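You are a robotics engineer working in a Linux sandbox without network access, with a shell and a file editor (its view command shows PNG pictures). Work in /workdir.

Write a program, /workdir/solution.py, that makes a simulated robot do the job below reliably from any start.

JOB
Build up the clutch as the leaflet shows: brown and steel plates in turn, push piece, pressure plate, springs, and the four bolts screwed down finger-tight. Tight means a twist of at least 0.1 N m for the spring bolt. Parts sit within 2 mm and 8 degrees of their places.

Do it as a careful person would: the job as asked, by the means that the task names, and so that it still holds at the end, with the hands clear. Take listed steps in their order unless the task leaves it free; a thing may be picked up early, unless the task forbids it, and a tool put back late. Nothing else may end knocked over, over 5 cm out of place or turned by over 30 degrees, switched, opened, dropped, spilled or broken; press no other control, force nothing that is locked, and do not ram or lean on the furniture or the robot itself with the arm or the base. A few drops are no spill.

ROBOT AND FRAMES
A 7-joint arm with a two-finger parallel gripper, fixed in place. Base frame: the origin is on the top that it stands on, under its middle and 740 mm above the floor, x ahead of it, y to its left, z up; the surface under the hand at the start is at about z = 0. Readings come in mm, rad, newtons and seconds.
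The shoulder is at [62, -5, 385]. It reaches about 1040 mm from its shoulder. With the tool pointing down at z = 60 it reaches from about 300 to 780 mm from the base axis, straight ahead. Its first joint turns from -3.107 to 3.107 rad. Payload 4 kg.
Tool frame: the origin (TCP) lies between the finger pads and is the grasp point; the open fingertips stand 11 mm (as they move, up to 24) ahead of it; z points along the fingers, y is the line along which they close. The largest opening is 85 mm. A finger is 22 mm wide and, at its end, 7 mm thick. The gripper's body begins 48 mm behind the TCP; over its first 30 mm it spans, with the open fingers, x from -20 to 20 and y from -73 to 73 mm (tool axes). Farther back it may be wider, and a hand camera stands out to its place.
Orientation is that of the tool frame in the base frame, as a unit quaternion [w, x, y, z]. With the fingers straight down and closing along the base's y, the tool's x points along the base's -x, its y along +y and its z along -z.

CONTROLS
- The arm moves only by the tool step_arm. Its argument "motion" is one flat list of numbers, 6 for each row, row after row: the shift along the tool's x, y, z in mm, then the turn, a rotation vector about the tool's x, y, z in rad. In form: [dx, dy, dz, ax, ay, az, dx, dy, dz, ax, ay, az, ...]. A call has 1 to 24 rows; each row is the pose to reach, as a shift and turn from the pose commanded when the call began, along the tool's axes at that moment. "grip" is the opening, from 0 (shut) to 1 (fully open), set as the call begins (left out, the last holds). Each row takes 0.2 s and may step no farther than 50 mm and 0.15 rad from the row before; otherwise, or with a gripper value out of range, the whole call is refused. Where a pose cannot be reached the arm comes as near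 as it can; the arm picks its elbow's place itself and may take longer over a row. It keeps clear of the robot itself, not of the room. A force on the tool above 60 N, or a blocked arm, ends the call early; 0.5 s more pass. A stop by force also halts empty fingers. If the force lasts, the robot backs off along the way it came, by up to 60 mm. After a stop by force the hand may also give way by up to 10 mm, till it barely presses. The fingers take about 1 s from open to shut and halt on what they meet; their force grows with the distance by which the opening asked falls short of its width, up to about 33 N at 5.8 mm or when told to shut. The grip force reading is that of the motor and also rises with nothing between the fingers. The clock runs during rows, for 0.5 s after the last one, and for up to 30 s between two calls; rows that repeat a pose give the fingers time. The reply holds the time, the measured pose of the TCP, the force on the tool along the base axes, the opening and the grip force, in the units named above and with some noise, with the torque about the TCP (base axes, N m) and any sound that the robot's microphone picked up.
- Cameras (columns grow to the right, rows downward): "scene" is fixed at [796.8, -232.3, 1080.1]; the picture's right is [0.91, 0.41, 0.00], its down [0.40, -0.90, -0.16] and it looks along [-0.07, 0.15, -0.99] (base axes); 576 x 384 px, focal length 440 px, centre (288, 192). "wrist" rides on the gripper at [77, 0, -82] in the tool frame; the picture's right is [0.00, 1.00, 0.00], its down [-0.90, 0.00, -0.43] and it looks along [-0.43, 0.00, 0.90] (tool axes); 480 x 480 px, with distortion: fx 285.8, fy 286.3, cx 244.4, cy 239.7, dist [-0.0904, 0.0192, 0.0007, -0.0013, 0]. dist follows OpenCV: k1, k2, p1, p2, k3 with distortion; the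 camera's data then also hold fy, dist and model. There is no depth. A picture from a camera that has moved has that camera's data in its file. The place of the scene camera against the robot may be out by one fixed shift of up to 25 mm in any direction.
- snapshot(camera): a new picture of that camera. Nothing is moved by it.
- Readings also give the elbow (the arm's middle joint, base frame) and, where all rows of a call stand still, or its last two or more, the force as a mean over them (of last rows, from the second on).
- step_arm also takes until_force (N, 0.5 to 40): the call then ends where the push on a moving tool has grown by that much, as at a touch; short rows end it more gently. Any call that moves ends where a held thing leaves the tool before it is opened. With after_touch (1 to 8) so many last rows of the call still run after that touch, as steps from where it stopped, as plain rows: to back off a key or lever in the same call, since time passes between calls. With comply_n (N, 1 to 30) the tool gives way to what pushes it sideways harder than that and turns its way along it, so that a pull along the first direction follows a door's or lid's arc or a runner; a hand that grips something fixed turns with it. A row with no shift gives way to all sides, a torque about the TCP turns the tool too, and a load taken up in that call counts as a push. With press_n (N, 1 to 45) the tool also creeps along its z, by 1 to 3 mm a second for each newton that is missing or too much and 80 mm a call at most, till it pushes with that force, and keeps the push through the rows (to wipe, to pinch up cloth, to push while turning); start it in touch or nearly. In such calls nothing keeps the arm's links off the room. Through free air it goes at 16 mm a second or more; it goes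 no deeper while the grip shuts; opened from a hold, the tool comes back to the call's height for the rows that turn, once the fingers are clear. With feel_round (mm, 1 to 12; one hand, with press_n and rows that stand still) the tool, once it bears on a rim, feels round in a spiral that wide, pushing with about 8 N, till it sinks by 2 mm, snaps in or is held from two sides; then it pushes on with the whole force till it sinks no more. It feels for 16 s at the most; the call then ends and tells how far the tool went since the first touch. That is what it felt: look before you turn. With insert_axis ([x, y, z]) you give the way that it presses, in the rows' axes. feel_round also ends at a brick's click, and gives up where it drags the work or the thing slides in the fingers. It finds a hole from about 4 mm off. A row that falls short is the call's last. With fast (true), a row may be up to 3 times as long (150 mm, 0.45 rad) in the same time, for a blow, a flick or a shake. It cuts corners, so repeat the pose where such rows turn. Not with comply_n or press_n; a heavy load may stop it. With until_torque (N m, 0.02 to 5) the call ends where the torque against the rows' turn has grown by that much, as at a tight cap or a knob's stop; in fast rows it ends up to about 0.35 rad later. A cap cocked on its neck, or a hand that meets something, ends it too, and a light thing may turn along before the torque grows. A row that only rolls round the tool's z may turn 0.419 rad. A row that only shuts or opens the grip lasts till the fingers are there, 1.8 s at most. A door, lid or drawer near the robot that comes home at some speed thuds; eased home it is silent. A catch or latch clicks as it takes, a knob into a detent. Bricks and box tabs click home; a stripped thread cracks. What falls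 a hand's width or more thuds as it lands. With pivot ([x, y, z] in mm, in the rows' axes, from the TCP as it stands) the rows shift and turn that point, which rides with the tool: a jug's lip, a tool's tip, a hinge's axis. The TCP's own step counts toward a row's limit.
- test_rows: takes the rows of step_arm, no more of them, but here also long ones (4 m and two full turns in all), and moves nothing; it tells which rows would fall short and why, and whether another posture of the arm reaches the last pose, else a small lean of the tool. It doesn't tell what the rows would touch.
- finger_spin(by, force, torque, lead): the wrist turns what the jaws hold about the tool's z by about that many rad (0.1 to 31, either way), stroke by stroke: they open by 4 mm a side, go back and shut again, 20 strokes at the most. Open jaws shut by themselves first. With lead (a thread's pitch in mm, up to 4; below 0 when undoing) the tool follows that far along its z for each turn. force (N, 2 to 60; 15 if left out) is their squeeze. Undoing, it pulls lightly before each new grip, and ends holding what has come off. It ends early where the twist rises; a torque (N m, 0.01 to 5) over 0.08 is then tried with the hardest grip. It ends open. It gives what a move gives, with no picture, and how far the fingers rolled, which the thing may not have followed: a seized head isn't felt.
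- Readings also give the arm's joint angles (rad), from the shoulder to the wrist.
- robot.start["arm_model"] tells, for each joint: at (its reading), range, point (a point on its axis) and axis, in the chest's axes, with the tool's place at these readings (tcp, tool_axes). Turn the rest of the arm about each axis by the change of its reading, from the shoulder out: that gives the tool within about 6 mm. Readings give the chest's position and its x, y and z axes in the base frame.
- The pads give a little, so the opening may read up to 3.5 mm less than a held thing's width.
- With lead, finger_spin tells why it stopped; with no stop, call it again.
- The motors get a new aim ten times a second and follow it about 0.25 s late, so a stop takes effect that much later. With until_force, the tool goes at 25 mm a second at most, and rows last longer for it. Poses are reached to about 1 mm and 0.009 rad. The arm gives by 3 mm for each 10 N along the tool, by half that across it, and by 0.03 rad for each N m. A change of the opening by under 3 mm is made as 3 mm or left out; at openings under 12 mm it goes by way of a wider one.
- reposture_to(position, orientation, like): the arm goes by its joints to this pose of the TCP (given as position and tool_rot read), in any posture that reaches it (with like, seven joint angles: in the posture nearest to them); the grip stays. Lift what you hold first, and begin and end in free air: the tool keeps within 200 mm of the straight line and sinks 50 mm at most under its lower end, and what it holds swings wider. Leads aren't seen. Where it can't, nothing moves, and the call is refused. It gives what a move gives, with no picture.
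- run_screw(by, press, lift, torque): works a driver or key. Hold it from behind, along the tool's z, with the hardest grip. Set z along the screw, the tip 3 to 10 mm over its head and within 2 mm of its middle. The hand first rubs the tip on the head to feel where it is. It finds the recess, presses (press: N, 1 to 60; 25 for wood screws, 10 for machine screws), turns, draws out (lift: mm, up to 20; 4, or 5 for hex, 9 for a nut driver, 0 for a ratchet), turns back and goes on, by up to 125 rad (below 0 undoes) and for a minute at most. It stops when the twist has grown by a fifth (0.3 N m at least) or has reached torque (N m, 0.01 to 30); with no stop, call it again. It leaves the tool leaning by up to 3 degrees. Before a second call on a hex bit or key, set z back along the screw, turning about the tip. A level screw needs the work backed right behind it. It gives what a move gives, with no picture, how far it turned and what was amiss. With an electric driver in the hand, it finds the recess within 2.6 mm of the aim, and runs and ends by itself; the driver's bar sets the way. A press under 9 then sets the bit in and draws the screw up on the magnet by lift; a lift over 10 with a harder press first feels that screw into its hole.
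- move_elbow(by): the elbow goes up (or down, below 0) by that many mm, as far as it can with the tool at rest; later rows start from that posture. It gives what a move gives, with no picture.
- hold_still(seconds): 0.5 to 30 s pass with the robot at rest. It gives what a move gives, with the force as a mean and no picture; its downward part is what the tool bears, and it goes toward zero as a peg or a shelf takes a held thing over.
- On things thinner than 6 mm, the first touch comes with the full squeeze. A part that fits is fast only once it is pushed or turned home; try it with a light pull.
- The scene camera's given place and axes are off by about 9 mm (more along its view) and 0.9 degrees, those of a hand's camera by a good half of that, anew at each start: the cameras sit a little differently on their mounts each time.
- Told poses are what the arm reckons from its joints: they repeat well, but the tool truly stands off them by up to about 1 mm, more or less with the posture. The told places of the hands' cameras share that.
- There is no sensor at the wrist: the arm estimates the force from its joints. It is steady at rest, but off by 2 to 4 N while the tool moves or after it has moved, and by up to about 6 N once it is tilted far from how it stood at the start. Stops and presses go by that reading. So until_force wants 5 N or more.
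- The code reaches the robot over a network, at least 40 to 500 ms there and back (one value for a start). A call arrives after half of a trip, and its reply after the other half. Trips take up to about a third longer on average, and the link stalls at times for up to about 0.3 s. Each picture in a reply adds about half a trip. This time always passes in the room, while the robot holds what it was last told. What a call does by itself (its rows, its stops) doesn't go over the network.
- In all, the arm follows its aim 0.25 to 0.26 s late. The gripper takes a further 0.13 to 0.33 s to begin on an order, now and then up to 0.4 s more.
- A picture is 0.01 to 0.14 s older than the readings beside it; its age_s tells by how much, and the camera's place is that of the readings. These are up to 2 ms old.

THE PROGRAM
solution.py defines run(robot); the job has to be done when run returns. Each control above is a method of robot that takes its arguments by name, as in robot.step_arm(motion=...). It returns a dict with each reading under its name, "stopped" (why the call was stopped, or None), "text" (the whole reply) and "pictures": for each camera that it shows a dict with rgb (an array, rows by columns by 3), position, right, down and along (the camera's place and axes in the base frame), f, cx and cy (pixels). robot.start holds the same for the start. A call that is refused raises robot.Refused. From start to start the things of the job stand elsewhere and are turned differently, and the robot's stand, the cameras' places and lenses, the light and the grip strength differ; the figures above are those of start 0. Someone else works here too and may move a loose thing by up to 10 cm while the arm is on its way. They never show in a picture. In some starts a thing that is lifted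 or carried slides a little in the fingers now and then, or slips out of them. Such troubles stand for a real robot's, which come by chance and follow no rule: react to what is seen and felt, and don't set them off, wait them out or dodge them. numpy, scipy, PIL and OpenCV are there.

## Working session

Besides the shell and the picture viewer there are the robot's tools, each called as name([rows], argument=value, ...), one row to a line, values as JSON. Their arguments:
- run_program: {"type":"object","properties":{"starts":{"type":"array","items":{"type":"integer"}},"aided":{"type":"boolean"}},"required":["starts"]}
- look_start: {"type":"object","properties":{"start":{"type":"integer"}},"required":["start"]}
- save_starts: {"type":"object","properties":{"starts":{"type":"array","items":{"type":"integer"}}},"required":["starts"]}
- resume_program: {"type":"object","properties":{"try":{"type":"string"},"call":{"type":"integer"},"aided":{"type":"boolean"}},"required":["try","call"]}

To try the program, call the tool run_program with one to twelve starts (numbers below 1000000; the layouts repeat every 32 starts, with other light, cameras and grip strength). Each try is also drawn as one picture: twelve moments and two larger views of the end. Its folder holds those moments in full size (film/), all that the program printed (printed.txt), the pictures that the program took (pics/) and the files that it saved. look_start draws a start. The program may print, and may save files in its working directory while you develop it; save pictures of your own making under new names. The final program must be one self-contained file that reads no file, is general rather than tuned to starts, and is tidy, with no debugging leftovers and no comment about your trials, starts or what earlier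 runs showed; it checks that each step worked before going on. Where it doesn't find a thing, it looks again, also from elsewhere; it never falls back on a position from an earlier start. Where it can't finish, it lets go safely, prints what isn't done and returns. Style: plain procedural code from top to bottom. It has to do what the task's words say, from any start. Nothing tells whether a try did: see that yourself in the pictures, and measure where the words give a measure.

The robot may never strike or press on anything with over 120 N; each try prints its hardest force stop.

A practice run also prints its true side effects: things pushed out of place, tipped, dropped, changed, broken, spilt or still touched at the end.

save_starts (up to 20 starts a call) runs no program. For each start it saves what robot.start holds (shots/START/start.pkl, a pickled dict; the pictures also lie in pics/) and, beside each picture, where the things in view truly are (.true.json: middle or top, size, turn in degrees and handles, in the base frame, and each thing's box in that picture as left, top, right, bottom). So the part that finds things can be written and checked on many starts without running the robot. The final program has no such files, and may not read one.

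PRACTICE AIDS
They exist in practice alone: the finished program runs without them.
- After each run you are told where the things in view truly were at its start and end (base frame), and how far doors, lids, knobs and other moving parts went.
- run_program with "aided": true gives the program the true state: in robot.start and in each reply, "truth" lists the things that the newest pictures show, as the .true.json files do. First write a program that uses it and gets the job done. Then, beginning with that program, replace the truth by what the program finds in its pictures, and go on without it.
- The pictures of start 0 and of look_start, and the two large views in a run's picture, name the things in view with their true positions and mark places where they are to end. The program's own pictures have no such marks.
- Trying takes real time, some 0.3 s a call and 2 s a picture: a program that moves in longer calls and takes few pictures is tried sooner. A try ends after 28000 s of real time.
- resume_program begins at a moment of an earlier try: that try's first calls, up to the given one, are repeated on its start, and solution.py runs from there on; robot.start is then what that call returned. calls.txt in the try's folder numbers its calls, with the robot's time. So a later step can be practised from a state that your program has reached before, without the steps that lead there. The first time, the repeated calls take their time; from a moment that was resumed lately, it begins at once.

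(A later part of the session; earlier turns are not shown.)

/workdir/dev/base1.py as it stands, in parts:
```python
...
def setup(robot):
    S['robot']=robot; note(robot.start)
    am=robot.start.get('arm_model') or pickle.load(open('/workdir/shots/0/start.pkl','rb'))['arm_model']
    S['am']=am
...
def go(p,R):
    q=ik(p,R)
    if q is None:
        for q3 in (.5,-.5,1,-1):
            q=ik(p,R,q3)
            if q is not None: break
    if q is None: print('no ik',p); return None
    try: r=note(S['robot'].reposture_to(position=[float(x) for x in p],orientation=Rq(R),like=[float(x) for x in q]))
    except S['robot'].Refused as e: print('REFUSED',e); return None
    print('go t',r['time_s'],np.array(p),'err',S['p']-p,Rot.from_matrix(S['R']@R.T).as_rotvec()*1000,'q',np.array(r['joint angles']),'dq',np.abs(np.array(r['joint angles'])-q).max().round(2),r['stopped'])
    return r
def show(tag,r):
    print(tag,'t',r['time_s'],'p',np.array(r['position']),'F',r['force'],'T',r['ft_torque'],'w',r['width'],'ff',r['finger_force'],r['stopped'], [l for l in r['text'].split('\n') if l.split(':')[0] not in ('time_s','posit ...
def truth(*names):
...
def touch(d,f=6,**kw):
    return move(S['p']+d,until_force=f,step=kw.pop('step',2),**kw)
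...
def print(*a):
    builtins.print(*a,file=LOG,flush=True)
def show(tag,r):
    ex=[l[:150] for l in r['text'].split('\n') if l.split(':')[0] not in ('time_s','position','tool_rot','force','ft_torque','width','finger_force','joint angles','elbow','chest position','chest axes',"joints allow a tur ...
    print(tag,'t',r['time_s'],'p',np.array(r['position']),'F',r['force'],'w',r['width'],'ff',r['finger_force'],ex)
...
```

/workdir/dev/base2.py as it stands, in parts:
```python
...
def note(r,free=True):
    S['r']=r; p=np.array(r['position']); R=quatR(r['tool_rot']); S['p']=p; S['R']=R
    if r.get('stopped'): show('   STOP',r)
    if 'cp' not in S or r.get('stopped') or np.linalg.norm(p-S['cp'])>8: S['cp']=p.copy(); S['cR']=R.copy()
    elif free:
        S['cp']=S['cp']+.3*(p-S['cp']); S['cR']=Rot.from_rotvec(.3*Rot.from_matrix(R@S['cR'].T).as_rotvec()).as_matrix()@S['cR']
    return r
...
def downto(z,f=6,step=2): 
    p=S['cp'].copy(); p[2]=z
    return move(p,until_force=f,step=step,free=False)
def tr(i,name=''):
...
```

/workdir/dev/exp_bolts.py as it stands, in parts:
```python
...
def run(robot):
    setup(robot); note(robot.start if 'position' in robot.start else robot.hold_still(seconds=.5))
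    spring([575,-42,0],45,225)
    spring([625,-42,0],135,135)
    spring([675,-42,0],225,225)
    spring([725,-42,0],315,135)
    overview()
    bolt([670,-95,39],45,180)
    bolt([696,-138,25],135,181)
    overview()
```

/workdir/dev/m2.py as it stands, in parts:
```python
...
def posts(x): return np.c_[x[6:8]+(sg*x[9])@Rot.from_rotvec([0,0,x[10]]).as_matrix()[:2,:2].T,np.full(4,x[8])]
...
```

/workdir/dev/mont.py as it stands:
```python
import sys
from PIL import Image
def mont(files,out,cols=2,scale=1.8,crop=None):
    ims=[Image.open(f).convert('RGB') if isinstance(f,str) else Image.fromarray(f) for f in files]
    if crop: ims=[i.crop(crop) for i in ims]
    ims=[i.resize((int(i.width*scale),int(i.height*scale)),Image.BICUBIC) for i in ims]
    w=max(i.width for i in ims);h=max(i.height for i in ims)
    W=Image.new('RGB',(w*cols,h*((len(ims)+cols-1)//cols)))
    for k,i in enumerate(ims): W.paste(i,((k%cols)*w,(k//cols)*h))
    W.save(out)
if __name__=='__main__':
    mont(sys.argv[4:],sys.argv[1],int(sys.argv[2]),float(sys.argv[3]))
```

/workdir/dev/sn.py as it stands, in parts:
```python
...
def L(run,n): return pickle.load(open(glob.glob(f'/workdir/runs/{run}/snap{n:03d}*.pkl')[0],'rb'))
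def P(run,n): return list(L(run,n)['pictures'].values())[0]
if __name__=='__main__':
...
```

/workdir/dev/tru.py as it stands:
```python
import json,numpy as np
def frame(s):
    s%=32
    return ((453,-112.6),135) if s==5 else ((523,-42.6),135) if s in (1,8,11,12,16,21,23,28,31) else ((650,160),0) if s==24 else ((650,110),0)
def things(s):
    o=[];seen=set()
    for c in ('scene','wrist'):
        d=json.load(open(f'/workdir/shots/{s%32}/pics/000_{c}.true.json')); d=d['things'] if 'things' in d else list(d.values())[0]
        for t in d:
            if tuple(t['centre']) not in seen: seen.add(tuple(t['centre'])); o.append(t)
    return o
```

View /workdir/v/a.png

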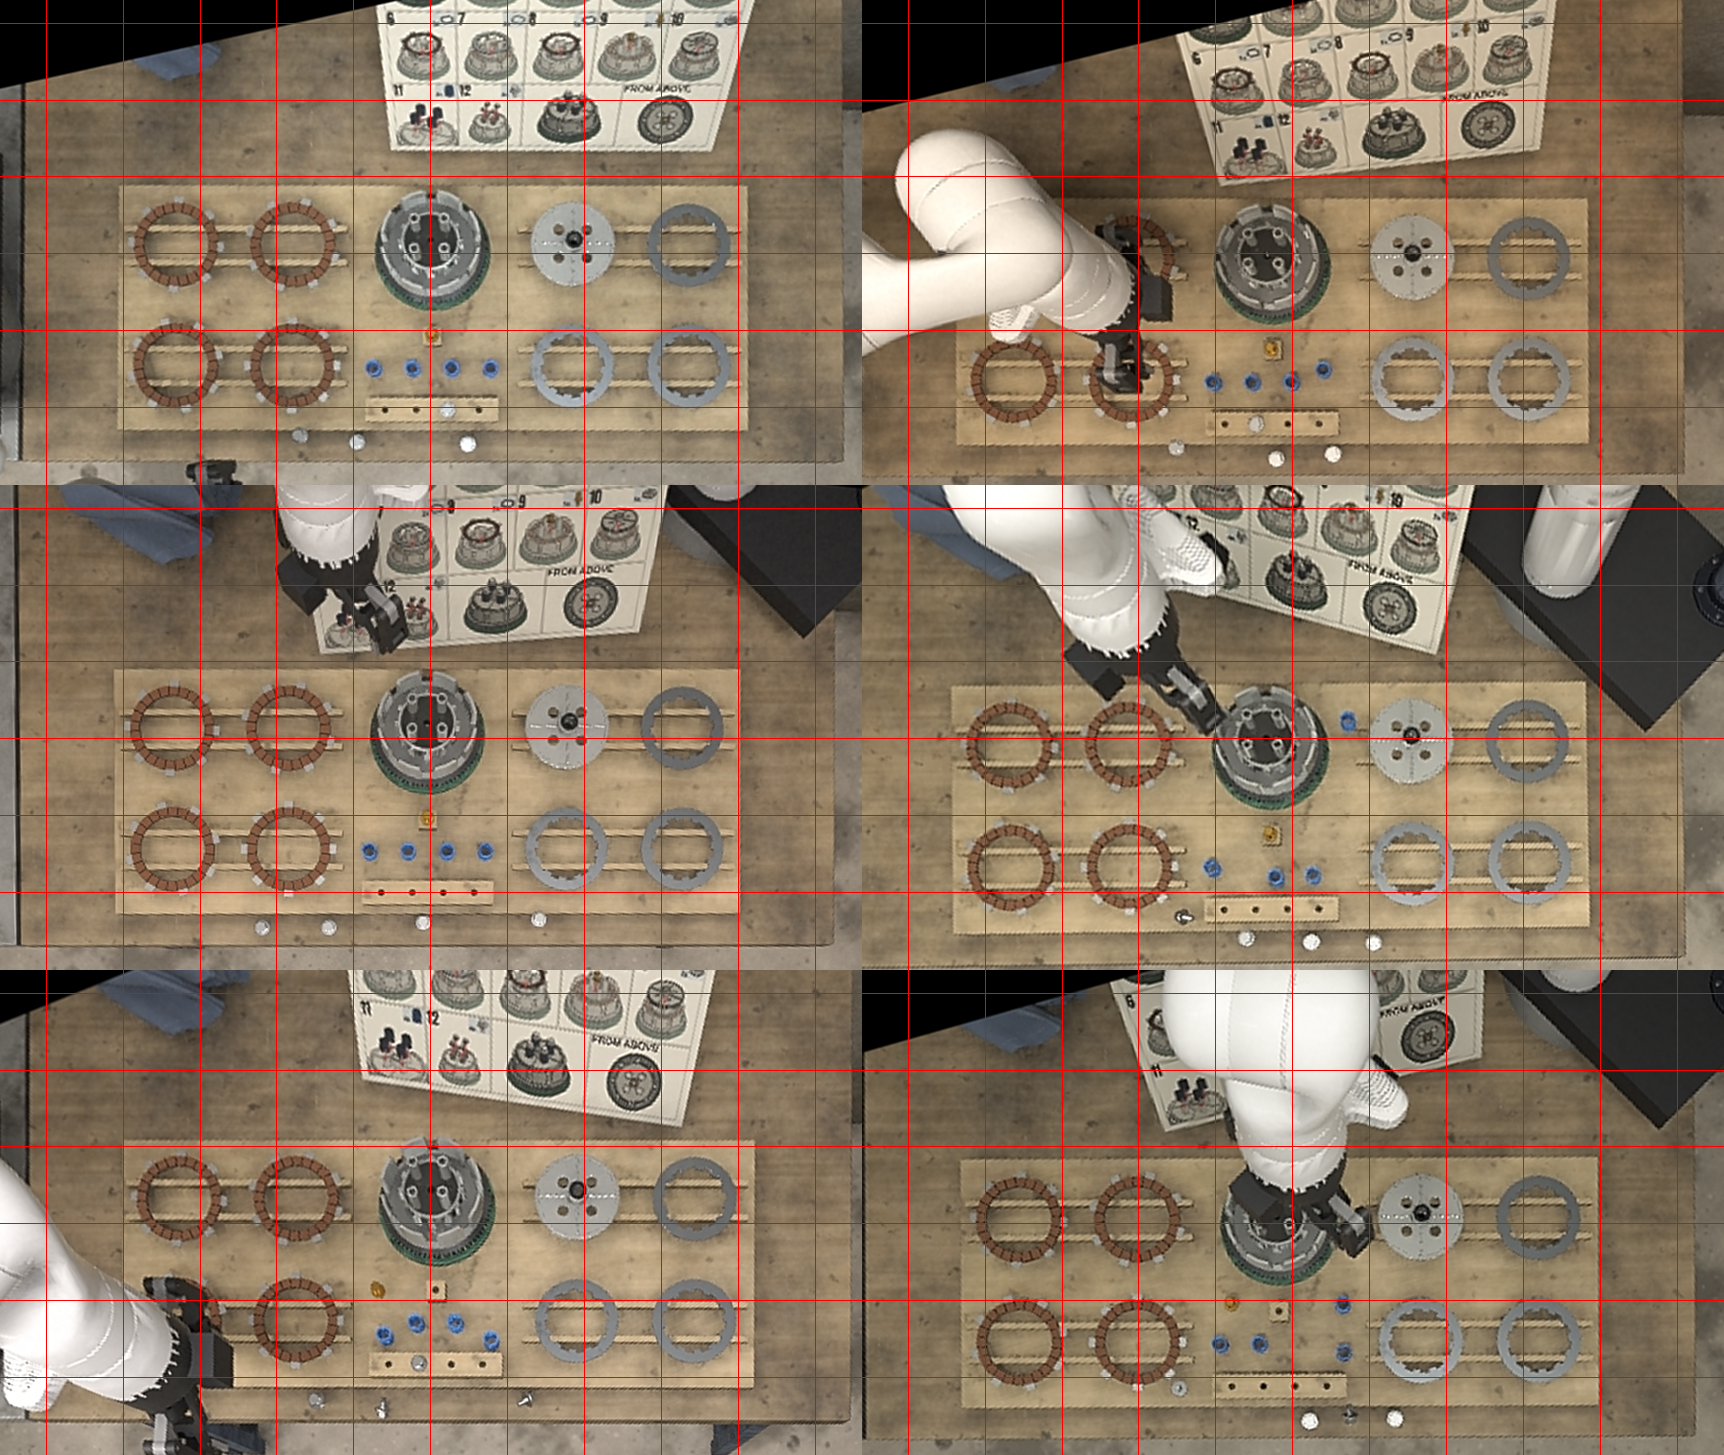

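```bash
mkdir -p /workdir/src; cd /workdir/src; cat > 1_base.py <<'E'
"""Builds up the clutch: seven plates, push piece, pressure plate, four springs, four bolts.

The scene camera finds the basket roughly. The wrist camera is then calibrated on the basket's
posts and finds everything else. Lengths are in mm, angles in rad, poses are 4 x 4 matrices in
the base frame. The board frame lies on the table under the basket's middle, with x towards the
steel plates and y towards the leaflet.
"""
from itertools import product
from types import SimpleNamespace

import cv2
import numpy as np
from scipy.ndimage import gaussian_filter1d, map_coordinates
from scipy.optimize import least_squares
from scipy.spatial.transform import Rotation

DEG = np.pi / 180
UP = np.array([0.0, 0.0, 1.0])

# The parts board and the basket, in the board frame.
BOARD_TOP, RIM_TOP, POST_TOP = 12.0, 72.0, 97.0
POSTS = np.array([[18, 18, 0], [-18, -18, 0], [-18, 18, 0], [18, -18, 0]], float)
FIXTURES = (  # x from, x to, y from, y to, top
    [(-407, 407, -230, 86, BOARD_TOP), (-12, 12, -122, -98, 29), (-86, 86, -220, -190, 28)]
    + [(x, x + 295, row + side - 4, row + side + 4, 22)
       for x in (-402, 107) for row in (8, -148) for side in (-22, 22)])
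WORK_AREA = (-470, 470, -285, 110)

# Each kind of part as a stack of cylinders along its own z: radius, from, to.
SHAPES = {
    "friction plate": [(53.5, -1.5, 1.5)],
    "steel plate": [(53.5, -1, 1)],
    "pressure plate": [(54, 0, 7), (12.5, 7, 24)],
    "push piece": [(3.5, -16, 0), (9, 0, 3), (5.5, 3, 19)],
    "spring": [(10, -12.5, 12.5)],
    "bolt": [(3, -14.5, 0), (10.5, 0, 1.5), (7, 1.5, 10.5)],
}
RINGS = ("friction plate", "steel plate")
RING_BORE = 41.0

# The wrist camera's nominal place in the tool frame.
EYE = np.array([77.0, 0.0, -82.0])

S = SimpleNamespace()  # what is known about the robot and the scene


# ---------------------------------------------------------------- poses

def pose_of(position=(0, 0, 0), turn=(0, 0, 0)):
    """The pose with this position and this rotation vector."""
    pose = np.eye(4)
    pose[:3, :3] = cv2.Rodrigues(np.array(turn, float))[0]
    pose[:3, 3] = position
    return pose


def turn_of(pose):
    return Rotation.from_matrix(pose[:3, :3]).as_rotvec()


def placed(pose, points):
    return np.asarray(points, float) @ pose[:3, :3].T + pose[:3, 3]


def local(pose, points):
    return (np.asarray(points, float) - pose[:3, 3]) @ pose[:3, :3]


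def moved_to(pose, position):
    pose = pose.copy()
    pose[:3, 3] = position
    return pose


def raised(pose, height):
    return moved_to(pose, pose[:3, 3] + height * UP)


def spin(angle):
    return pose_of(turn=angle * UP)


def between(start, goal, share):
    step = np.linalg.inv(start) @ goal
    return start @ pose_of(share * step[:3, 3], share * turn_of(step))


def distance(a, b):
    return float(np.linalg.norm(a[:3, 3] - b[:3, 3]))


def lean_of(pose):
    """The angle between the pose's z and the vertical."""
    return float(np.arccos(np.clip(pose[2, 2], -1, 1)))


def heading_of(pose):
    return float(np.arctan2(pose[1, 0], pose[0, 0]))


def wrapped(angle, period=2 * np.pi):
    return (angle + period / 2) % period - period / 2


def outward(angles):
    angles = np.asarray(angles, float)
    return np.stack([np.cos(angles), np.sin(angles), 0 * angles], -1)


def hand_down(heading, tilt=0.0):
    """Fingers down, the camera towards the heading; a tilt swings the fingertips that way too."""
    return spin(heading) @ pose_of(turn=(np.pi, 0, 0)) @ pose_of(turn=(0, tilt, 0))


# ---------------------------------------------------------------- the arm's and the hand's shape

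def measure_arm(start):
    model = start["arm_model"]
    points = np.array(model["point"] + [model["tcp"]], float)
    S.links = np.linalg.norm(np.diff(points[1::2], axis=0), axis=1)
    S.shoulder = np.array([*points[0, :2], points[1, 2]]) + start["chest position"]
    S.limits = np.array(model["range"], float)


def arm_at(joints):
    """The tool's pose, and the places of elbow and wrist, at these joint angles."""
    pose, places = pose_of(S.shoulder) @ spin(joints[0]), []
    for bend, roll, link in zip(joints[1::2], joints[2::2], S.links):
        pose = pose @ pose_of(turn=(0, bend, 0)) @ pose_of((0, 0, link), -roll * UP)
        places.append(pose[:3, 3])
    return pose @ spin(np.pi), places[0], places[1]


def joints_for(tool):
    """Joint angles with the elbow up that reach this pose with room to spare, or None."""
    upper, fore, hand = S.links
    wrist = tool[:3, 3] - hand * tool[:3, 2] - S.shoulder
    cosine = (wrist @ wrist - upper ** 2 - fore ** 2) / (2 * upper * fore)
    if not np.cos(S.limits[3, 1] - 0.08) < cosine < np.cos(0.42):
        return None
    swing, elbow = np.arctan2(wrist[1], wrist[0]), np.arccos(cosine)
    shoulder = (np.arctan2(np.hypot(*wrist[:2]), wrist[2])
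                - np.arctan2(fore * np.sin(elbow), upper + fore * cosine))
    rest = (spin(swing) @ pose_of(turn=(0, shoulder + elbow, 0))).T @ tool @ spin(np.pi)
    first, last = np.arctan2(rest[1, 2], rest[0, 2]), np.arctan2(rest[2, 1], -rest[2, 0])
    bend = np.arccos(np.clip(rest[2, 2], -1, 1))
    if abs(first) > 2.2:
        first, bend, last = wrapped(first + np.pi), -bend, wrapped(last + np.pi)
    joints = np.array([swing, shoulder, 0, elbow, -first, bend, -last])
    return joints if abs(bend) < S.limits[5, 1] - 0.15 and abs(last) < 2.6 else None


def awkwardness(joints):
    """Grows towards a straight wrist, a stretched elbow and the ends of the wrist's rolls."""
    return (12 * max(0, 0.4 - abs(joints[5])) + 3 * max(0, 0.7 - joints[3])
            + 0.3 * abs(joints[4]) + 0.2 * abs(joints[6]) + 2 * max(0, abs(joints[6]) - 2))


def tip_reach(width):
    """How far the fingertips stand ahead of the TCP at this opening."""
    return 24.4 - 13.3 * ((width - 8) / 77) ** 2


def hand_boxes(width):
    """The hand at this opening as boxes in the tool frame: (x range, y range, z range)."""
    half, tip = width / 2, tip_reach(width)
    boxes = []
    for side in (1, -1):
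        for x, y, z in ((11, (half, half + 7), (tip - 38, tip)),
                        (8, (half + 7, half + 13.5), (tip - 40, tip - 6)),
                        (20, (half, half + 31), (tip - 58, tip - 36))):
            boxes.append(((-x, x), sorted(side * v for v in y), z))
    return boxes + [((-20, 20), (-73, 73), (-100, -38 - width / 8)),
                    ((-52, 40), (-45, 45), (-165, -82)),
                    ((40, 100), (-18, 18), (-135, -78)),
                    ((35, 86), (-48, 48), (-165, -138)),
                    ((-48, 48), (-48, 48), (-360, -165))]


def hand_points(width):
    """Points on the hand's surface in the tool frame, and the room each of them needs."""
    points, room = [], []
    for number, box in enumerate(hand_boxes(width)):
        finger = number in (0, 1, 3, 4)
        gap = 3.7 if finger else 10 if number < 7 else 24
        axes = [np.linspace(low, high, int((high - low) / gap) + 2) for low, high in box]
        grid = np.stack(np.meshgrid(*axes, indexing="ij"), -1).reshape(-1, 3)
        grid = grid[np.isclose(grid[:, :, None], np.array(box, float)).any(axis=(1, 2))]
        points.append(grid)
        room.append(np.full(len(grid), 0.0 if finger else 6.0))
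    return np.vstack(points), np.concatenate(room)


# ---------------------------------------------------------------- what stands in the way

def surface_points(kind):
    """Points that cover a part, in its own frame."""
    if kind in RINGS:
        radii = np.arange(41, 62, 2.0) if kind == "friction plate" else np.arange(37.5, 54, 2.0)
        return np.vstack([radius * outward(np.arange(0, 2 * np.pi, 0.025)) + 1.5 * UP for radius in radii])
    rounds = []
    for radius, low, high in SHAPES[kind]:
        levels = [(radius, z) for z in np.arange(low, high, 1.5)]
        levels += [(r, z) for r in np.arange(radius, 0, -1.5) for z in (low, high)]
        rounds += [r * outward(np.arange(0, 2 * np.pi, 1.2 / r)) + z * UP for r, z in levels]
    return np.vstack(rounds)


def cells_of(points):
    """Rows and columns of the relief under these points."""
    spots = np.rint(local(S.board, points)[..., :2] + 600).astype(int).clip(0, 1199)
    return spots[..., 1], spots[..., 0]


def bare_relief():
    """The heights of table, board, basket, leaflet and robot stand, on a 1 mm grid."""
    x, y = np.meshgrid(np.arange(-600.0, 600), np.arange(-600.0, 600))
    relief = np.clip(1.45 * (y - 95), 0, 280)
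    for x0, x1, y0, y1, top in FIXTURES:
        relief[(x >= x0) & (x <= x1) & (y >= y0) & (y <= y1)] = top
    for radius, top in ((76, 40), (62, RIM_TOP)):
        relief[np.hypot(x, y) <= radius] = top
    relief[np.hypot(abs(x) - 18, abs(y) - 18) <= 6] = POST_TOP
    stand = local(S.board, S.shoulder)
    for radius, top in ((170, 130), (70, 450)):
        near = np.hypot(x - stand[0], y - stand[1]) <= radius
        relief[near] = np.maximum(relief[near], top)
    return (relief + S.board[2, 3]).astype(np.float32)


def widened(relief, margin):
    return cv2.dilate(relief, cv2.getStructuringElement(cv2.MORPH_ELLIPSE, (2 * margin + 1,) * 2))


def relief_without(spared=None):
    """The heights of everything known, but for one loose part."""
    relief = S.bare.copy()
    for part in S.parts:
        if part is not spared:
            points = placed(part.pose, surface_points(part.kind))
            own = np.zeros_like(relief)
            np.maximum.at(own, cells_of(points), points[:, 2])
            relief = np.maximum(relief, widened(own, 1 if part.measured else 4))
    return relief


def clearance(tool, hand, relief):
    """How far the hand could sink from this pose before it meets the relief."""
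    points = placed(tool, hand[0])
    return float((points[:, 2] - hand[1] - relief[cells_of(points)]).min())


def arm_clearance(joints, hand, relief):
    tool, elbow, wrist = arm_at(joints)
    forearm = np.linspace(elbow, wrist, 8)
    return min(clearance(tool, hand, relief), float((forearm[:, 2] - 60 - relief[cells_of(forearm)]).min()))


# ---------------------------------------------------------------- moving

def note(reply, settled=True):
    """Takes in a reply's readings, and keeps track of the pose that the arm was last told."""
    w, x, y, z = reply["tool_rot"]
    S.tool = pose_of(reply["position"], Rotation.from_quat([x, y, z, w]).as_rotvec())
    S.joints, S.width = np.array(reply["joint angles"]), reply["width"]
    if reply["stopped"] or S.aim is None or distance(S.aim, S.tool) > 3:
        S.aim = S.tool
    elif settled:
        S.aim = between(S.aim, S.tool, 0.3)
    return reply


def move(goal, step=40.0, opening=None, **options):
    """Moves the tool along a straight line. Returns why it ended early, or None."""
    if opening is not None:
        options["grip"] = float(np.clip(opening / 85, 0, 1))
    for _ in range(8):
        way = np.linalg.inv(S.aim) @ goal
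        whole = np.r_[way[:3, 3], turn_of(way)]
        count = int(max(np.linalg.norm(whole[:3]) / step, np.linalg.norm(whole[3:]) / 0.12)) + 1
        rows = np.outer(np.arange(1, min(count, 24) + 1) / count, whole)
        reply = S.robot.step_arm(motion=rows.ravel().tolist(), **options)
        S.aim = S.aim @ pose_of(rows[-1, :3], rows[-1, 3:])
        note(reply, settled="until_force" not in options)
        if reply["stopped"]:
            return reply["stopped"]
        if count <= 24 and distance(S.tool, goal) < 3:
            return None
    return "out of reach"


def feel_to(goal, step=2.0, force=7.0):
    """Moves gently until the goal or a touch. Returns how far from the goal it ended."""
    for _ in range(2):
        if not move(goal, step, until_force=force):
            return 0.0
    return distance(S.tool, goal)


def settle_at(goal):
    """Repeats a pose until the readings agree closely with it."""
    for _ in range(4):
        if move(goal) or distance(S.tool, goal) < 0.45:
            return


def set_grip(opening):
    rows = 2 + int(abs(opening - S.width) / 17)
    reply = S.robot.step_arm(motion=[0.0] * 6 * rows, grip=float(np.clip(opening / 85, 0, 1)))
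    return note(reply, settled=False)


def reposture(goal, joints):
    x, y, z, w = Rotation.from_matrix(goal[:3, :3]).as_quat().tolist()
    try:
        reply = S.robot.reposture_to(position=goal[:3, 3].tolist(), orientation=[w, x, y, z],
                                     like=joints.tolist())
    except S.robot.Refused:
        return False
    S.aim = goal
    return not note(reply)["stopped"]


def travel(goal):
    """Takes the empty hand to a pose, as high over everything as needed. Tells if it got there."""
    relief, hand = widened(relief_without(), 15), hand_points(S.width)
    for rise, drop in sorted(product((0, 50, 110, 200), repeat=2), key=sum):
        first = S.joints if rise == 0 else joints_for(raised(S.aim, rise))
        last = joints_for(raised(goal, drop))
        if first is None or last is None:
            continue
        if min(arm_clearance(joints, hand, relief) for joints in np.linspace(first, last, 25)) < 25:
            continue
        if rise:
            move(raised(S.aim, rise))
        if reposture(raised(goal, drop), last):
            return not (drop and move(goal, 25))
        break
    lift = next((h for h in range(0, 400, 30) if min(
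        clearance(raised(between(S.aim, goal, share), h), hand, relief)
        for share in np.linspace(0, 1, 25)) > 25), 400)
    return not any(move(pose) for pose in (raised(S.aim, lift), raised(goal, lift), goal))


E
cat > 2_vision.py <<'E'
# ---------------------------------------------------------------- pictures

def prepared(shot, width=None):
    """A camera's picture with its lens, its pose and its colours; width is the hand's opening."""
    axes = np.array([shot["right"], shot["down"], shot["along"]], float).T
    smooth = cv2.GaussianBlur(shot["rgb"].astype(np.float32), (0, 0), 0.8)
    red, green, blue = cv2.split(np.log(smooth + 6))
    picture = SimpleNamespace(
        told=pose_of(shot["position"], Rotation.from_matrix(axes).as_rotvec()),
        focal=np.array([shot["f"], shot.get("fy", shot["f"])]),
        centre=np.array([shot["cx"], shot["cy"]]) - 0.5,
        dist=np.array(shot.get("dist", np.zeros(5)), float),
        tones=np.sqrt(shot["rgb"].astype(np.float32) / 255),
        light=green, redness=red - green, blueness=blue - red,
        free=np.ones(green.shape, np.uint8), tool=S.tool, width=width, contrast={})
    picture.pose = picture.told
    if width is not None:
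        remount(picture)
    return picture


def remount(picture):
    """Applies the wrist camera's calibration to a picture and masks the hand in it."""
    picture.pose = picture.told @ S.mount
    picture.free[:] = 1
    for box in hand_boxes(picture.width)[:6]:
        corners = project(picture, placed(picture.tool, list(product(*box))))
        cv2.fillConvexPoly(picture.free, cv2.convexHull(corners.round().astype(np.int32)), 0)
    half, tip = picture.width / 2, tip_reach(picture.width)
    for side in (1, -1):
        linkage = [(x, side * y, z) for x in (-20, 20)
                   for y, z in ((half, tip - 38), (half + 31, tip - 38), (0, -48), (0, -80), (73, -80))]
        corners = project(picture, placed(picture.tool, linkage))
        cv2.fillConvexPoly(picture.free, cv2.convexHull(corners.round().astype(np.int32)), 0)
    picture.free = cv2.erode(picture.free, np.ones((7, 7), np.uint8), borderValue=0)


def take_picture(camera="wrist"):
    shot = S.robot.snapshot(camera=camera)["pictures"][camera]
    return prepared(shot, S.width if camera == "wrist" else None)


def project(picture, points, pose=None):
    """The pixels (column, row) at which these points show."""
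    seen = local(picture.pose if pose is None else pose, points)
    flat = np.clip(seen[..., :2] / np.maximum(seen[..., 2:], 1), -2, 2)
    x, y = flat[..., 0], flat[..., 1]
    k1, k2, p1, p2, k3 = picture.dist
    square = x * x + y * y
    gain = 1 + square * (k1 + square * (k2 + square * k3))
    bent = np.stack([x * gain + 2 * p1 * x * y + p2 * (square + 2 * x * x),
                     y * gain + p1 * (square + 2 * y * y) + 2 * p2 * x * y], -1)
    return bent * picture.focal + picture.centre


def sample(layer, pixels):
    return map_coordinates(layer, [pixels[..., 1], pixels[..., 0]], order=1, mode="nearest")


def in_view(picture, pixels):
    rows, columns = picture.free.shape
    column, row = np.rint(np.moveaxis(pixels, -1, 0)).astype(int)
    inside = (column > 1) & (column < columns - 2) & (row > 1) & (row < rows - 2)
    return inside & (picture.free[row.clip(0, rows - 1), column.clip(0, columns - 1)] > 0)


def level_grid(middle, half, cell):
    """A level square of points around a middle."""
    steps = np.arange(-round(half / cell), round(half / cell) + 1) * cell
    x, y = np.meshgrid(steps, steps)
    return np.stack([x, y, 0 * x], -1) + middle


def band_mean(values, known, inner, outer, cell):
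    """The mean of a map's known values over a round band about each cell, and the known share."""
    size = int(outer / cell) + 1
    radius = np.hypot(*np.mgrid[-size:size + 1, -size:size + 1]) * cell
    kernel = np.clip((outer - radius) / cell + 0.5, 0, 1) - np.clip((inner - radius) / cell + 0.5, 0, 1) * (inner > 0)
    kernel = (kernel / kernel.sum()).astype(np.float32)
    total, share = (cv2.filter2D(layer.astype(np.float32), -1, kernel, borderType=cv2.BORDER_CONSTANT)
                    for layer in (values * known, known))
    return total / np.maximum(share, 0.05), share


def peaks(score, least, apart):
    """The cells of a map's peaks, the highest first."""
    score, found = score.astype(np.float32), []
    while score.max() > least and len(found) < 12:
        row, column = np.unravel_index(score.argmax(), score.shape)
        found.append((row, column))
        cv2.circle(score, (int(column), int(row)), int(apart), float(least) - 1, -1)
    return found


# ---------------------------------------------------------------- fitting outlines to pictures

def circle(radius, height, count, middle=(0, 0, 0)):
    """An outline: rows of a point and the outline's direction there, in a part's frame."""
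    angles = (np.arange(count) + 0.5) * 2 * np.pi / count
    return np.c_[radius * outward(angles) + height * UP + middle, outward(angles + np.pi / 2)]


def trace(picture, pose, outline):
    """Where an outline shows in a picture, and the directions across it there."""
    pixels = project(picture, placed(pose, outline[:, :3]))
    along = project(picture, placed(pose, outline[:, :3] + 0.1 * outline[:, 3:])) - pixels
    along /= np.maximum(np.linalg.norm(along, axis=-1, keepdims=True), 1e-9)
    return pixels, along[..., ::-1] * (1, -1)


def nearest_edges(picture, pixels, across, reach):
    """How far from each pixel, across the outline, the clearest edge lies, and how clear it is."""
    steps = np.arange(-reach - 2, reach + 2.01, 0.25)
    lines = pixels[:, None] + steps[:, None] * across[:, None]
    along = across[:, None, ::-1] * (1, -1)
    profile = np.array([sum(sample(picture.tones[..., channel], lines + side * along) for side in (-1, 0, 1))
                        for channel in range(3)]) / 3
    slopes = 4 * gaussian_filter1d(profile, 2.5, axis=2, order=1)
    strength = np.sqrt(slopes.mean(0) ** 2 + 9 * slopes.var(0))
    peak = np.zeros(strength.shape, bool)
    peak[:, 8:-8] = (strength[:, 8:-8] >= strength[:, 7:-9]) & (strength[:, 8:-8] > strength[:, 9:-7])
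    best = (peak * np.sqrt(strength) * np.exp(-0.5 * (steps / reach) ** 2)).argmax(1).clip(1)
    index = np.arange(len(best))
    before, top, after = (strength[index, best + k] for k in (-1, 0, 1))
    shift = steps[best] + 0.125 * np.clip((before - after) / np.minimum(before - 2 * top + after, -1e-9), -1, 1)
    return shift, peak[index, best] * top / (top + 0.012)


def fit(pictures, outline_for, pose, spread, reaches=(4, 2.5, 1.5, 1.5)):
    """Fits a part's pose to the edges in pictures. Returns the pose and the share that agrees.

    outline_for gives the outline seen from a place in the part's frame. spread tells how far
    each of the pose's shifts and turns (base axes) may plausibly be off; zero holds it fixed.
    """
    spread, change, agreeing = np.array(spread, float), np.zeros(6), 0.0

    def changed(by):
        return moved_to(pose_of(turn=by[3:] * spread[3:]) @ pose, pose[:3, 3] + by[:3] * spread[:3])

    for reach in reaches:
        matches = []
        for picture in pictures:
            outline = outline_for(local(changed(change), picture.pose[:3, 3]))
            pixels, across = trace(picture, changed(change), outline)
            seen = in_view(picture, pixels)
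            if seen.sum() > 5:
                shift, weight = nearest_edges(picture, pixels[seen], across[seen], reach)
                edges = pixels[seen] + shift[:, None] * across[seen]
                matches.append((picture, outline[seen, :3], edges, across[seen], weight))
        if not matches:
            return pose, 0.0

        def misses(by):
            trial = changed(by)
            return np.concatenate([((project(picture, placed(trial, points)) - edges) * across).sum(1)
                                   for picture, points, edges, across, _ in matches])

        weights = np.concatenate([match[4] for match in matches])
        slopes = np.array([(misses(change + 0.01 * axis) - misses(change)) / 0.01 for axis in np.eye(6)]).T
        for _ in range(6):
            miss = misses(change)
            trust = weights / (1 + (miss / (0.3 * reach)) ** 2) ** 2
            change = change - np.linalg.solve(slopes.T * trust @ slopes + np.eye(6), slopes.T @ (trust * miss) + change)
        agreeing = float(np.mean((abs(misses(change)) < 0.8) & (weights > 0.4)))
    return changed(change), agreeing


def edge_scores(picture, points, directions, blur):
    """For many trial outlines at once: how clearly the picture has edges along each of them."""
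    if blur not in picture.contrast:
        smooth = cv2.GaussianBlur(picture.tones, (0, 0), blur)
        grey = smooth.mean(2, keepdims=True)
        layers = np.concatenate([grey, 1.7 * (smooth - grey)], 2)
        slope = np.gradient(layers, axis=1) + 1j * np.gradient(layers, axis=0)
        power = (abs(slope) ** 2).sum(2)
        picture.contrast[blur] = (slope ** 2).sum(2) / (power + (0.012 / blur) ** 2)
    pixels = project(picture, points)
    along = (project(picture, points + 0.1 * directions) - pixels) @ (1, 1j)
    field = picture.contrast[blur]
    value = sample(field.real, pixels) + 1j * sample(field.imag, pixels)
    agreement = -(value * np.conj(along) ** 2).real / np.maximum(abs(along) ** 2, 1e-12)
    seen = in_view(picture, pixels)
    return (np.maximum(agreement, 0) ** 2 * seen).sum(-1) / np.maximum(seen.sum(-1), 0.3 * seen.shape[-1])


def best_shift(pictures, outline_for, pose, shifts, blur):
    """Of these shifts of a part, the one whose outline lies best on edges: the pose and its score."""
    scores = 0
    for picture in pictures:
        outline = outline_for(local(pose, picture.pose[:3, 3]))
        scores = scores + edge_scores(picture, placed(pose, outline[:, :3]) + shifts[:, None],
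                                      outline[:, 3:] @ pose[:3, :3].T, blur) / len(pictures)
    return moved_to(pose, pose[:3, 3] + shifts[scores.argmax()]), float(scores.max())


# ---------------------------------------------------------------- the basket and the calibration

def find_board(picture):
    """The board's rough pose from the scene camera: the basket's green foot, and the brown plates."""
    grid = level_grid((500, 0, 20), 700, 2.5)
    pixels = project(picture, grid)
    seen = in_view(picture, pixels)
    redness, blueness = sample(picture.redness, pixels), sample(picture.blueness, pixels)
    green = np.clip(np.minimum(-redness, 0.1 - redness - blueness) / 0.15, 0, 1)
    inside, outside = (band_mean(blueness, seen, *band, 2.5)[0] for band in ((0, 62), (85, 105)))
    score = (band_mean(green, seen, 66, 78, 2.5)[0] - band_mean(green, seen, 82, 95, 2.5)[0]
             + 0.5 * np.clip(inside - outside, -1, 0.4) - band_mean(green, seen, 0, 55, 2.5)[0])
    basket = grid[np.unravel_index(score.argmax(), score.shape)]
    brown = band_mean(redness, seen, 43, 52, 2.5)[0] - np.maximum(
        band_mean(redness, seen, 25, 36, 2.5)[0], band_mean(redness, seen, 60, 70, 2.5)[0])
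    brown[np.linalg.norm(grid - basket, axis=2) > 420] = 0
    plates = [grid[cell] for cell in peaks(brown, max(0.05, 0.5 * brown.max()), 40)]
    if score.max() < 0.15 or not plates:
        return None
    x, y, _ = np.mean(plates, axis=0) - basket
    return pose_of(basket * (1, 1, 0), (np.arctan2(y, x) - np.arctan2(-70, -255)) * UP)


def post_outline(eye):
    return np.vstack([circle(radius, 0, 24, post) for post in POSTS for radius in (4, 6)])


def find_posts(picture, guess, within):
    """Searches a picture for the four post tops around a guess. Returns their pose, or None."""
    best = (0.0, None)
    for height in (-8, -4, 0, 4, 8):
        grid = level_grid(guess[:3, 3] + height * UP, within + 40, 0.5)
        pixels = project(picture, grid)
        light, seen = sample(picture.light, pixels), in_view(picture, pixels)
        bore, wall, around = (band_mean(light, seen, *band, 0.5)[0] for band in ((0, 3), (4.3, 5.7), (6.8, 8)))
        response = np.clip(np.minimum(wall - bore, 2 * (wall - around)), 0, 1) * seen
        size = len(grid) - 120
        for angle in heading_of(guess) + np.arange(-45, 45, 1.5) * DEG:
            corners = np.rint(placed(spin(angle), POSTS) / 0.5).astype(int) + 60
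            total = sum(response[y:y + size, x:x + size] for x, y, _ in corners)
            row, column = np.unravel_index(total.argmax(), total.shape)
            if total.max() > best[0]:
                best = (total.max(), pose_of(grid[row + 60, column + 60], angle * UP))
    if best[1] is None:
        return None
    pose, agreeing = fit([picture], post_outline, best[1], (3, 3, 6, 0, 0, 0.05), (2.5, 1.5, 1.5))
    return pose if agreeing > 0.55 else None


def adjust_mount(views, posts, height_spread):
    """Finds the camera's mount and the posts' pose that agree best with all views of the posts."""
    pixels = [project(picture, placed(seen, POSTS)) for picture, seen in views]

    def misses(x):
        mount = pose_of(x[:3], x[3:6] / 200)
        points = placed(moved_to(spin(x[9] / 25) @ posts, posts[:3, 3] + x[6:9]), POSTS)
        slips = x[10:].reshape(-1, 3)
        seen = [(project(picture, points + slip, picture.told @ mount) - target).ravel() / 0.15
                for (picture, _), target, slip in zip(views, pixels, slips)]
        return np.concatenate(seen + [x[:3] / 5, x[3:6] / 2, [x[8] / height_spread], slips.ravel() / 0.25])

    x = least_squares(misses, np.zeros(10 + 3 * len(views)), loss="soft_l1", f_scale=2).x
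    S.mount = pose_of(x[:3], x[3:6] / 200)
    return moved_to(spin(x[9] / 25) @ posts, posts[:3, 3] + x[6:9])


E
cat > /tmp/t.py <<'E'
import sys,time; sys.path.insert(0,'/workdir/dev')
import pickle,glob
from tru import *
exec(open('/workdir/src/1_base.py').read()+open('/workdir/src/2_vision.py').read())
np.set_printoptions(precision=2,suppress=True,linewidth=200)
S.mount=np.eye(4); o=[]
for s in range(32):
    st=pickle.load(open(f'/workdir/shots/{s}/start.pkl','rb')); S.aim=None; measure_arm(st); note(st)
    t=time.time(); b=find_board(prepared(st['pictures']['scene'])); B,a=frame(s)
    o.append(f"{s}:None" if b is None else f"{s}:{np.hypot(*(b[:2,3]-B)):.0f}mm,{wrapped(heading_of(b)-a*DEG)/DEG:.0f}d")
print(' '.join(o), time.time()-t)
print(S.links,S.shoulder, arm_at(S.joints)[0]-S.tool, joints_for(S.tool), distance(arm_at(joints_for(S.tool))[0],S.tool), turn_of(np.linalg.inv(arm_at(joints_for(S.tool))[0])@S.tool))
print(len(hand_points(20)[0]))
E
python3 /tmp/t.py
```

```text
0:10mm,-4d 1:19mm,1d 2:20mm,-4d 3:391mm,53d 4:13mm,0d 5:33mm,1d 6:19mm,0d 7:25mm,0d 8:5mm,1d 9:18mm,-4d 10:25mm,1d 11:447mm,65d 12:10mm,1d 13:23mm,-0d 14:22mm,-6d 15:21mm,-0d 16:431mm,64d 17:48mm,-0d 18:27mm,-1d 19:28mm,1d 20:410mm,52d 21:8mm,0d 22:20mm,-0d 23:28mm,-1d 24:463mm,134d 25:23mm,-0d 26:18mm,-4d 27:24mm,0d 28:483mm,71d 29:23mm,0d 30:30mm,-0d 31:48mm,0d 0.22245264053344727
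[420.78 314.36 309.5 ] [ 59.9  -0.1 384.8] [[ 0.   -0.    0.    2.27]
 [-0.   -0.    0.    0.73]
 [-0.    0.    0.   -1.37]
 [ 0.    0.    0.    0.  ]] [0.71 0.48 0.   1.54 0.   1.12 2.44] 9.845568954283847e-14 [ 0. -0.  0.]
1750
```

```bash
cd /workdir; cat > /tmp/t2.py <<'E'
import sys,time; sys.path.insert(0,'/workdir/dev')
import pickle,glob
from tru import *
from mont import mont
exec(open('/workdir/src/1_base.py').read()+open('/workdir/src/2_vision.py').read())
S.mount=np.eye(4); ims=[]
for s in (3,11,24,17):
    st=pickle.load(open(f'/workdir/shots/{s}/start.pkl','rb')); S.aim=None; measure_arm(st); note(st)
    p=prepared(st['pictures']['scene']); b=find_board(p); im=st['pictures']['scene']['rgb'].copy()
    u=project(p,b[:3,3]+[0,0,20]); cv2.circle(im,tuple(int(x) for x in u),32,(255,0,0),1)
    g=np.clip(np.minimum(-p.redness,0.1-p.redness-p.blueness)/.15,0,1)
    ims+=[im,np.repeat((g*255).astype(np.uint8)[...,None],3,2)]
mont(ims,'v/a.png',2,1)
E
python3 /tmp/t2.py
```

```text
(no output)
```

View /workdir/v/a.png

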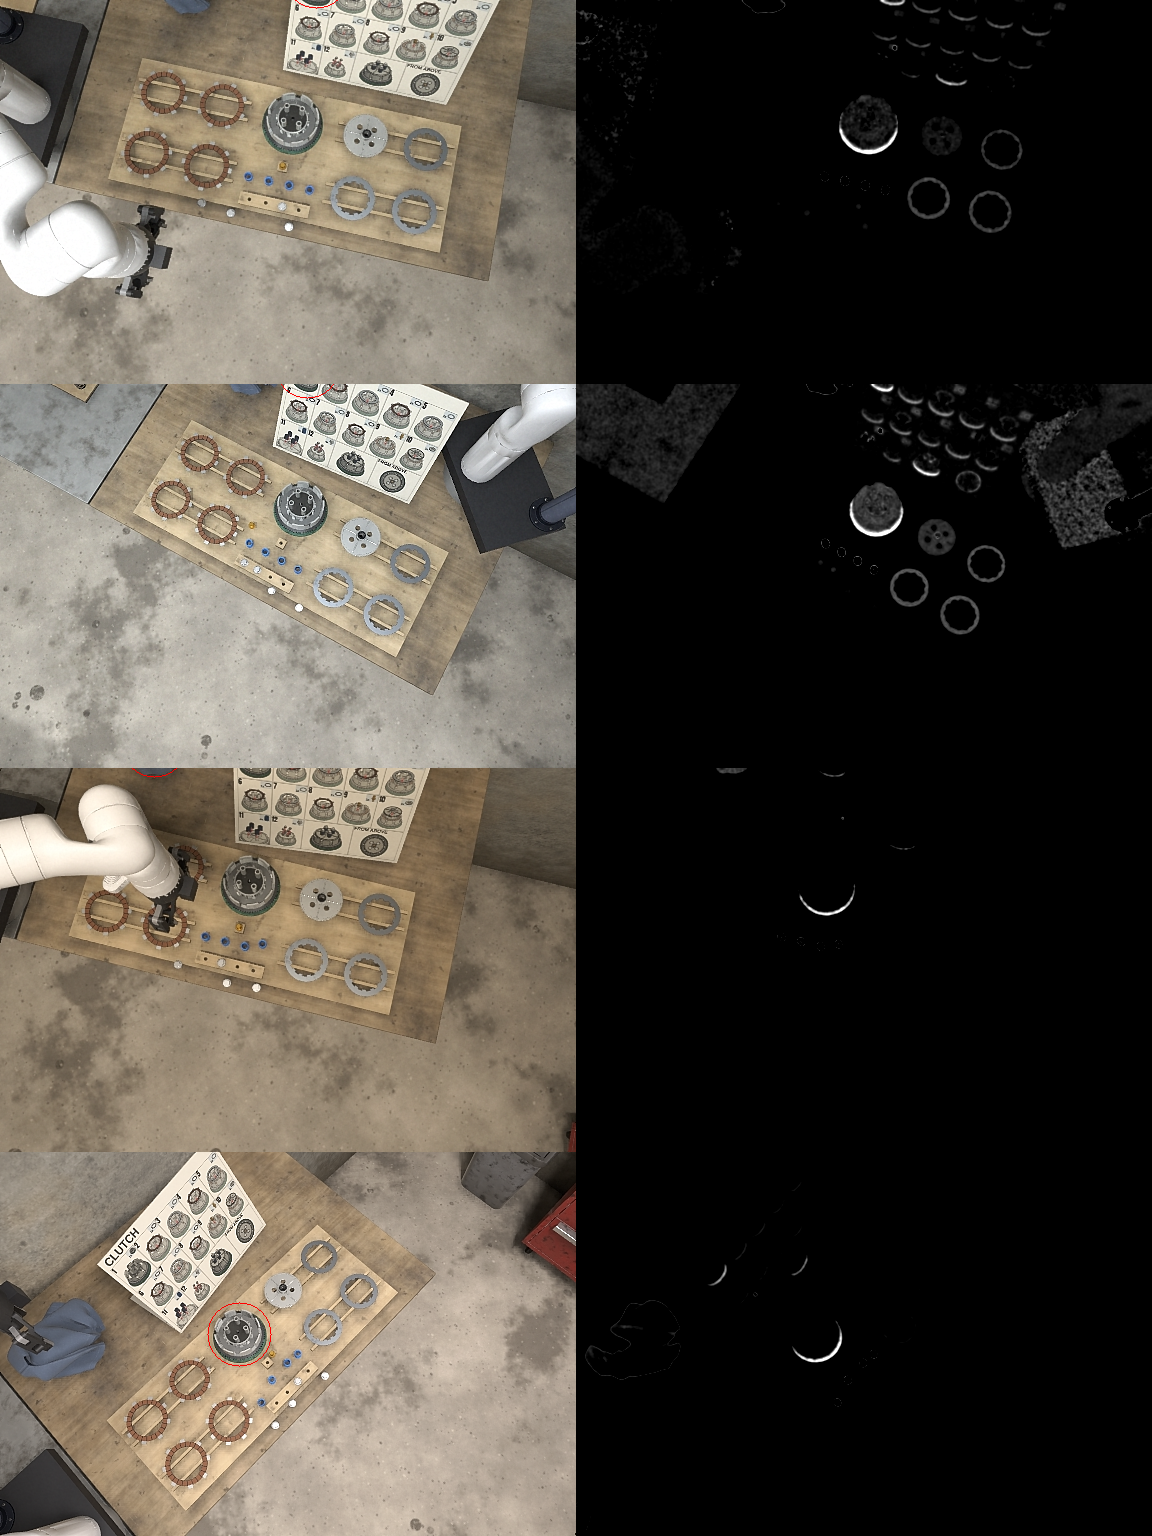

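```bash
cd /workdir; python3 - <<'E'
s=open('src/2_vision.py').read()
old=s[s.index("    green = np.clip(np.minimum(-redness"):s.index("    plates = [grid[cell]")]
new='''    redness, blueness = redness - np.median(redness[seen]), blueness - np.median(blueness[seen])
    green = np.clip(np.minimum(-redness - 0.18, -redness - blueness) / 0.15, 0, 1)
    inside, outside = (band_mean(blueness, seen, *band, 2.5)[0] for band in ((0, 62), (85, 105)))
    foot, share = band_mean(green, seen, 66, 78, 2.5)
    score = (foot - band_mean(green, seen, 82, 95, 2.5)[0] + 0.5 * np.clip(inside - outside, -1, 0.4)) * (share > 0.95)
    basket = grid[np.unravel_index(score.argmax(), score.shape)]
    brown = band_mean(redness, seen, 43, 52, 2.5)[0] - np.maximum(
        band_mean(redness, seen, 25, 36, 2.5)[0], band_mean(redness, seen, 60, 70, 2.5)[0])
    brown[(np.linalg.norm(grid - basket, axis=2) > 420) | (share < 0.7)] = 0
'''
s=s.replace(old,new)
open('src/2_vision.py','w').write(s)
E
sed -i 's/^print(S.links.*//; s/^print(len(hand.*//' /tmp/t.py
python3 /tmp/t.py; sed 's/    if score.max() < 0.15 or not plates:/    print("%.2f"%score.max(),"%.2f"%score[np.linalg.norm(grid-basket,axis=2)>60].max(),len(plates),end=" | ")\n&/' src/2_vision.py > /tmp/2v.py; sed 's#/workdir/src/2_vision.py#/tmp/2v.py#' /tmp/t.py > /tmp/t3.py; python3 /tmp/t3.py | head -c 600
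```

```text
0:13mm,-5d 1:20mm,0d 2:20mm,-4d 3:4mm,-0d 4:15mm,1d 5:38mm,0d 6:24mm,-1d 7:28mm,0d 8:5mm,-0d 9:18mm,-4d 10:24mm,0d 11:21mm,0d 12:7mm,0d 13:28mm,-1d 14:20mm,-6d 15:21mm,-0d 16:None 17:51mm,-1d 18:28mm,-1d 19:25mm,0d 20:12mm,-0d 21:8mm,0d 22:20mm,-1d 23:28mm,-1d 24:32mm,14d 25:21mm,-1d 26:18mm,-4d 27:21mm,-0d 28:25mm,-1d 29:22mm,0d 30:33mm,-0d 31:48mm,0d 0.17229437828063965
0.21 0.10 3 | 0.23 0.16 4 | 0.24 0.11 3 | 0.19 0.11 4 | 0.19 0.11 4 | 0.19 0.11 4 | 0.17 0.16 4 | 0.18 0.14 4 | 0.21 0.14 4 | 0.22 0.11 3 | 0.19 0.11 4 | 0.20 0.11 4 | 0.18 0.17 4 | 0.18 0.11 4 | 0.21 0.11 3 | 0.22 0.16 4 | 0.13 0.10 4 | 0.18 0.18 4 | 0.23 0.14 4 | 0.17 0.11 4 | 0.16 0.12 4 | 0.21 0.16 4 | 0.19 0.10 4 | 0.23 0.13 4 | 0.19 0.13 2 | 0.21 0.11 4 | 0.17 0.12 3 | 0.22 0.15 4 | 0.23 0.16 4 | 0.18 0.14 4 | 0.23 0.11 4 | 0.22 0.15 4 | 0:13mm,-5d 1:20mm,0d 2:20mm,-4d 3:4mm,-0d 4:15mm,1d 5:38mm,0d 6:24mm,-1d 7:28mm,0d 8:5mm,-0d 9:18mm,-4d 10:24mm,0d 11:21mm,0d 12:7mm,0d 13:28mm,-1d 14:2
```

```bash
cd /workdir; sed -i 's/np.minimum(-redness - 0.18, -redness - blueness) \/ 0.15/np.minimum(-redness - 0.2, 0.35 - redness - blueness) \/ 0.15/' src/2_vision.py
sed 's/    if score.max() < 0.15 or not plates:/    print("%.2f"%score.max(),"%.2f"%score[np.linalg.norm(grid-basket,axis=2)>60].max(),len(plates),end=" | ")\n&/' src/2_vision.py > /tmp/2v.py; python3 /tmp/t3.py
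```

```text
0.21 0.10 3 | 0.25 0.16 4 | 0.26 0.11 3 | 0.20 0.11 4 | 0.18 0.11 4 | 0.19 0.11 4 | 0.18 0.16 4 | 0.21 0.14 4 | 0.23 0.14 4 | 0.23 0.11 3 | 0.19 0.11 4 | 0.21 0.11 4 | 0.19 0.17 4 | 0.18 0.11 4 | 0.22 0.11 3 | 0.23 0.16 4 | 0.13 0.10 4 | 0.18 0.18 2 | 0.25 0.14 4 | 0.17 0.11 4 | 0.22 0.12 4 | 0.24 0.16 4 | 0.18 0.10 4 | 0.26 0.13 4 | 0.18 0.13 2 | 0.22 0.11 4 | 0.17 0.12 3 | 0.24 0.15 4 | 0.29 0.16 4 | 0.21 0.14 4 | 0.28 0.11 4 | 0.22 0.15 4 | 0:13mm,-5d 1:20mm,0d 2:20mm,-4d 3:4mm,-0d 4:15mm,1d 5:38mm,1d 6:21mm,-0d 7:28mm,0d 8:7mm,0d 9:18mm,-4d 10:24mm,0d 11:21mm,0d 12:7mm,0d 13:25mm,-1d 14:20mm,-6d 15:21mm,-0d 16:None 17:419mm,81d 18:28mm,-1d 19:25mm,0d 20:18mm,1d 21:11mm,1d 22:20mm,-1d 23:28mm,-1d 24:32mm,14d 25:23mm,-0d 26:18mm,-4d 27:23mm,0d 28:27mm,-1d 29:23mm,0d 30:30mm,-1d 31:48mm,0d 0.18334627151489258
```

```bash
cd /workdir; cat > /tmp/t2.py <<'E'
import sys,time; sys.path.insert(0,'/workdir/dev')
import pickle,glob
from tru import *
exec(open('/workdir/src/1_base.py').read()+open('/workdir/src/2_vision.py').read())
np.set_printoptions(precision=2,suppress=True,linewidth=200)
S.mount=np.eye(4); ims=[]
for s in (3,11,24,17,6,12):
    st=pickle.load(open(f'/workdir/shots/{s}/start.pkl','rb')); S.aim=None; measure_arm(st); note(st)
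    p=prepared(st['pictures']['scene']); R,B=p.redness,p.blueness
    i=np.argsort(R.ravel()+.5*B.ravel())[:60]
    print(s,'med',np.median(R),np.median(B),'green',np.median(R.ravel()[i]),np.median(B.ravel()[i]),np.exp(np.median(p.light.ravel()[i])))
E
python3 /tmp/t2.py
```

```text
3 med 0.049921036 -0.14155865 green -0.19569397 0.025599003 112.185234
11 med 0.02504778 -0.08280206 green -0.24215293 0.104432344 124.886566
24 med 0.10952735 -0.27908492 green -0.10525966 -0.17277169 94.66906
17 med 0.07892847 -0.17058182 green -0.15626788 -0.021752357 121.64099
6 med 0.07720208 -0.14387822 green -0.16811037 0.012040377 134.39311
12 med 0.09530902 -0.2558987 green -0.1565876 -0.10084057 98.10221
```

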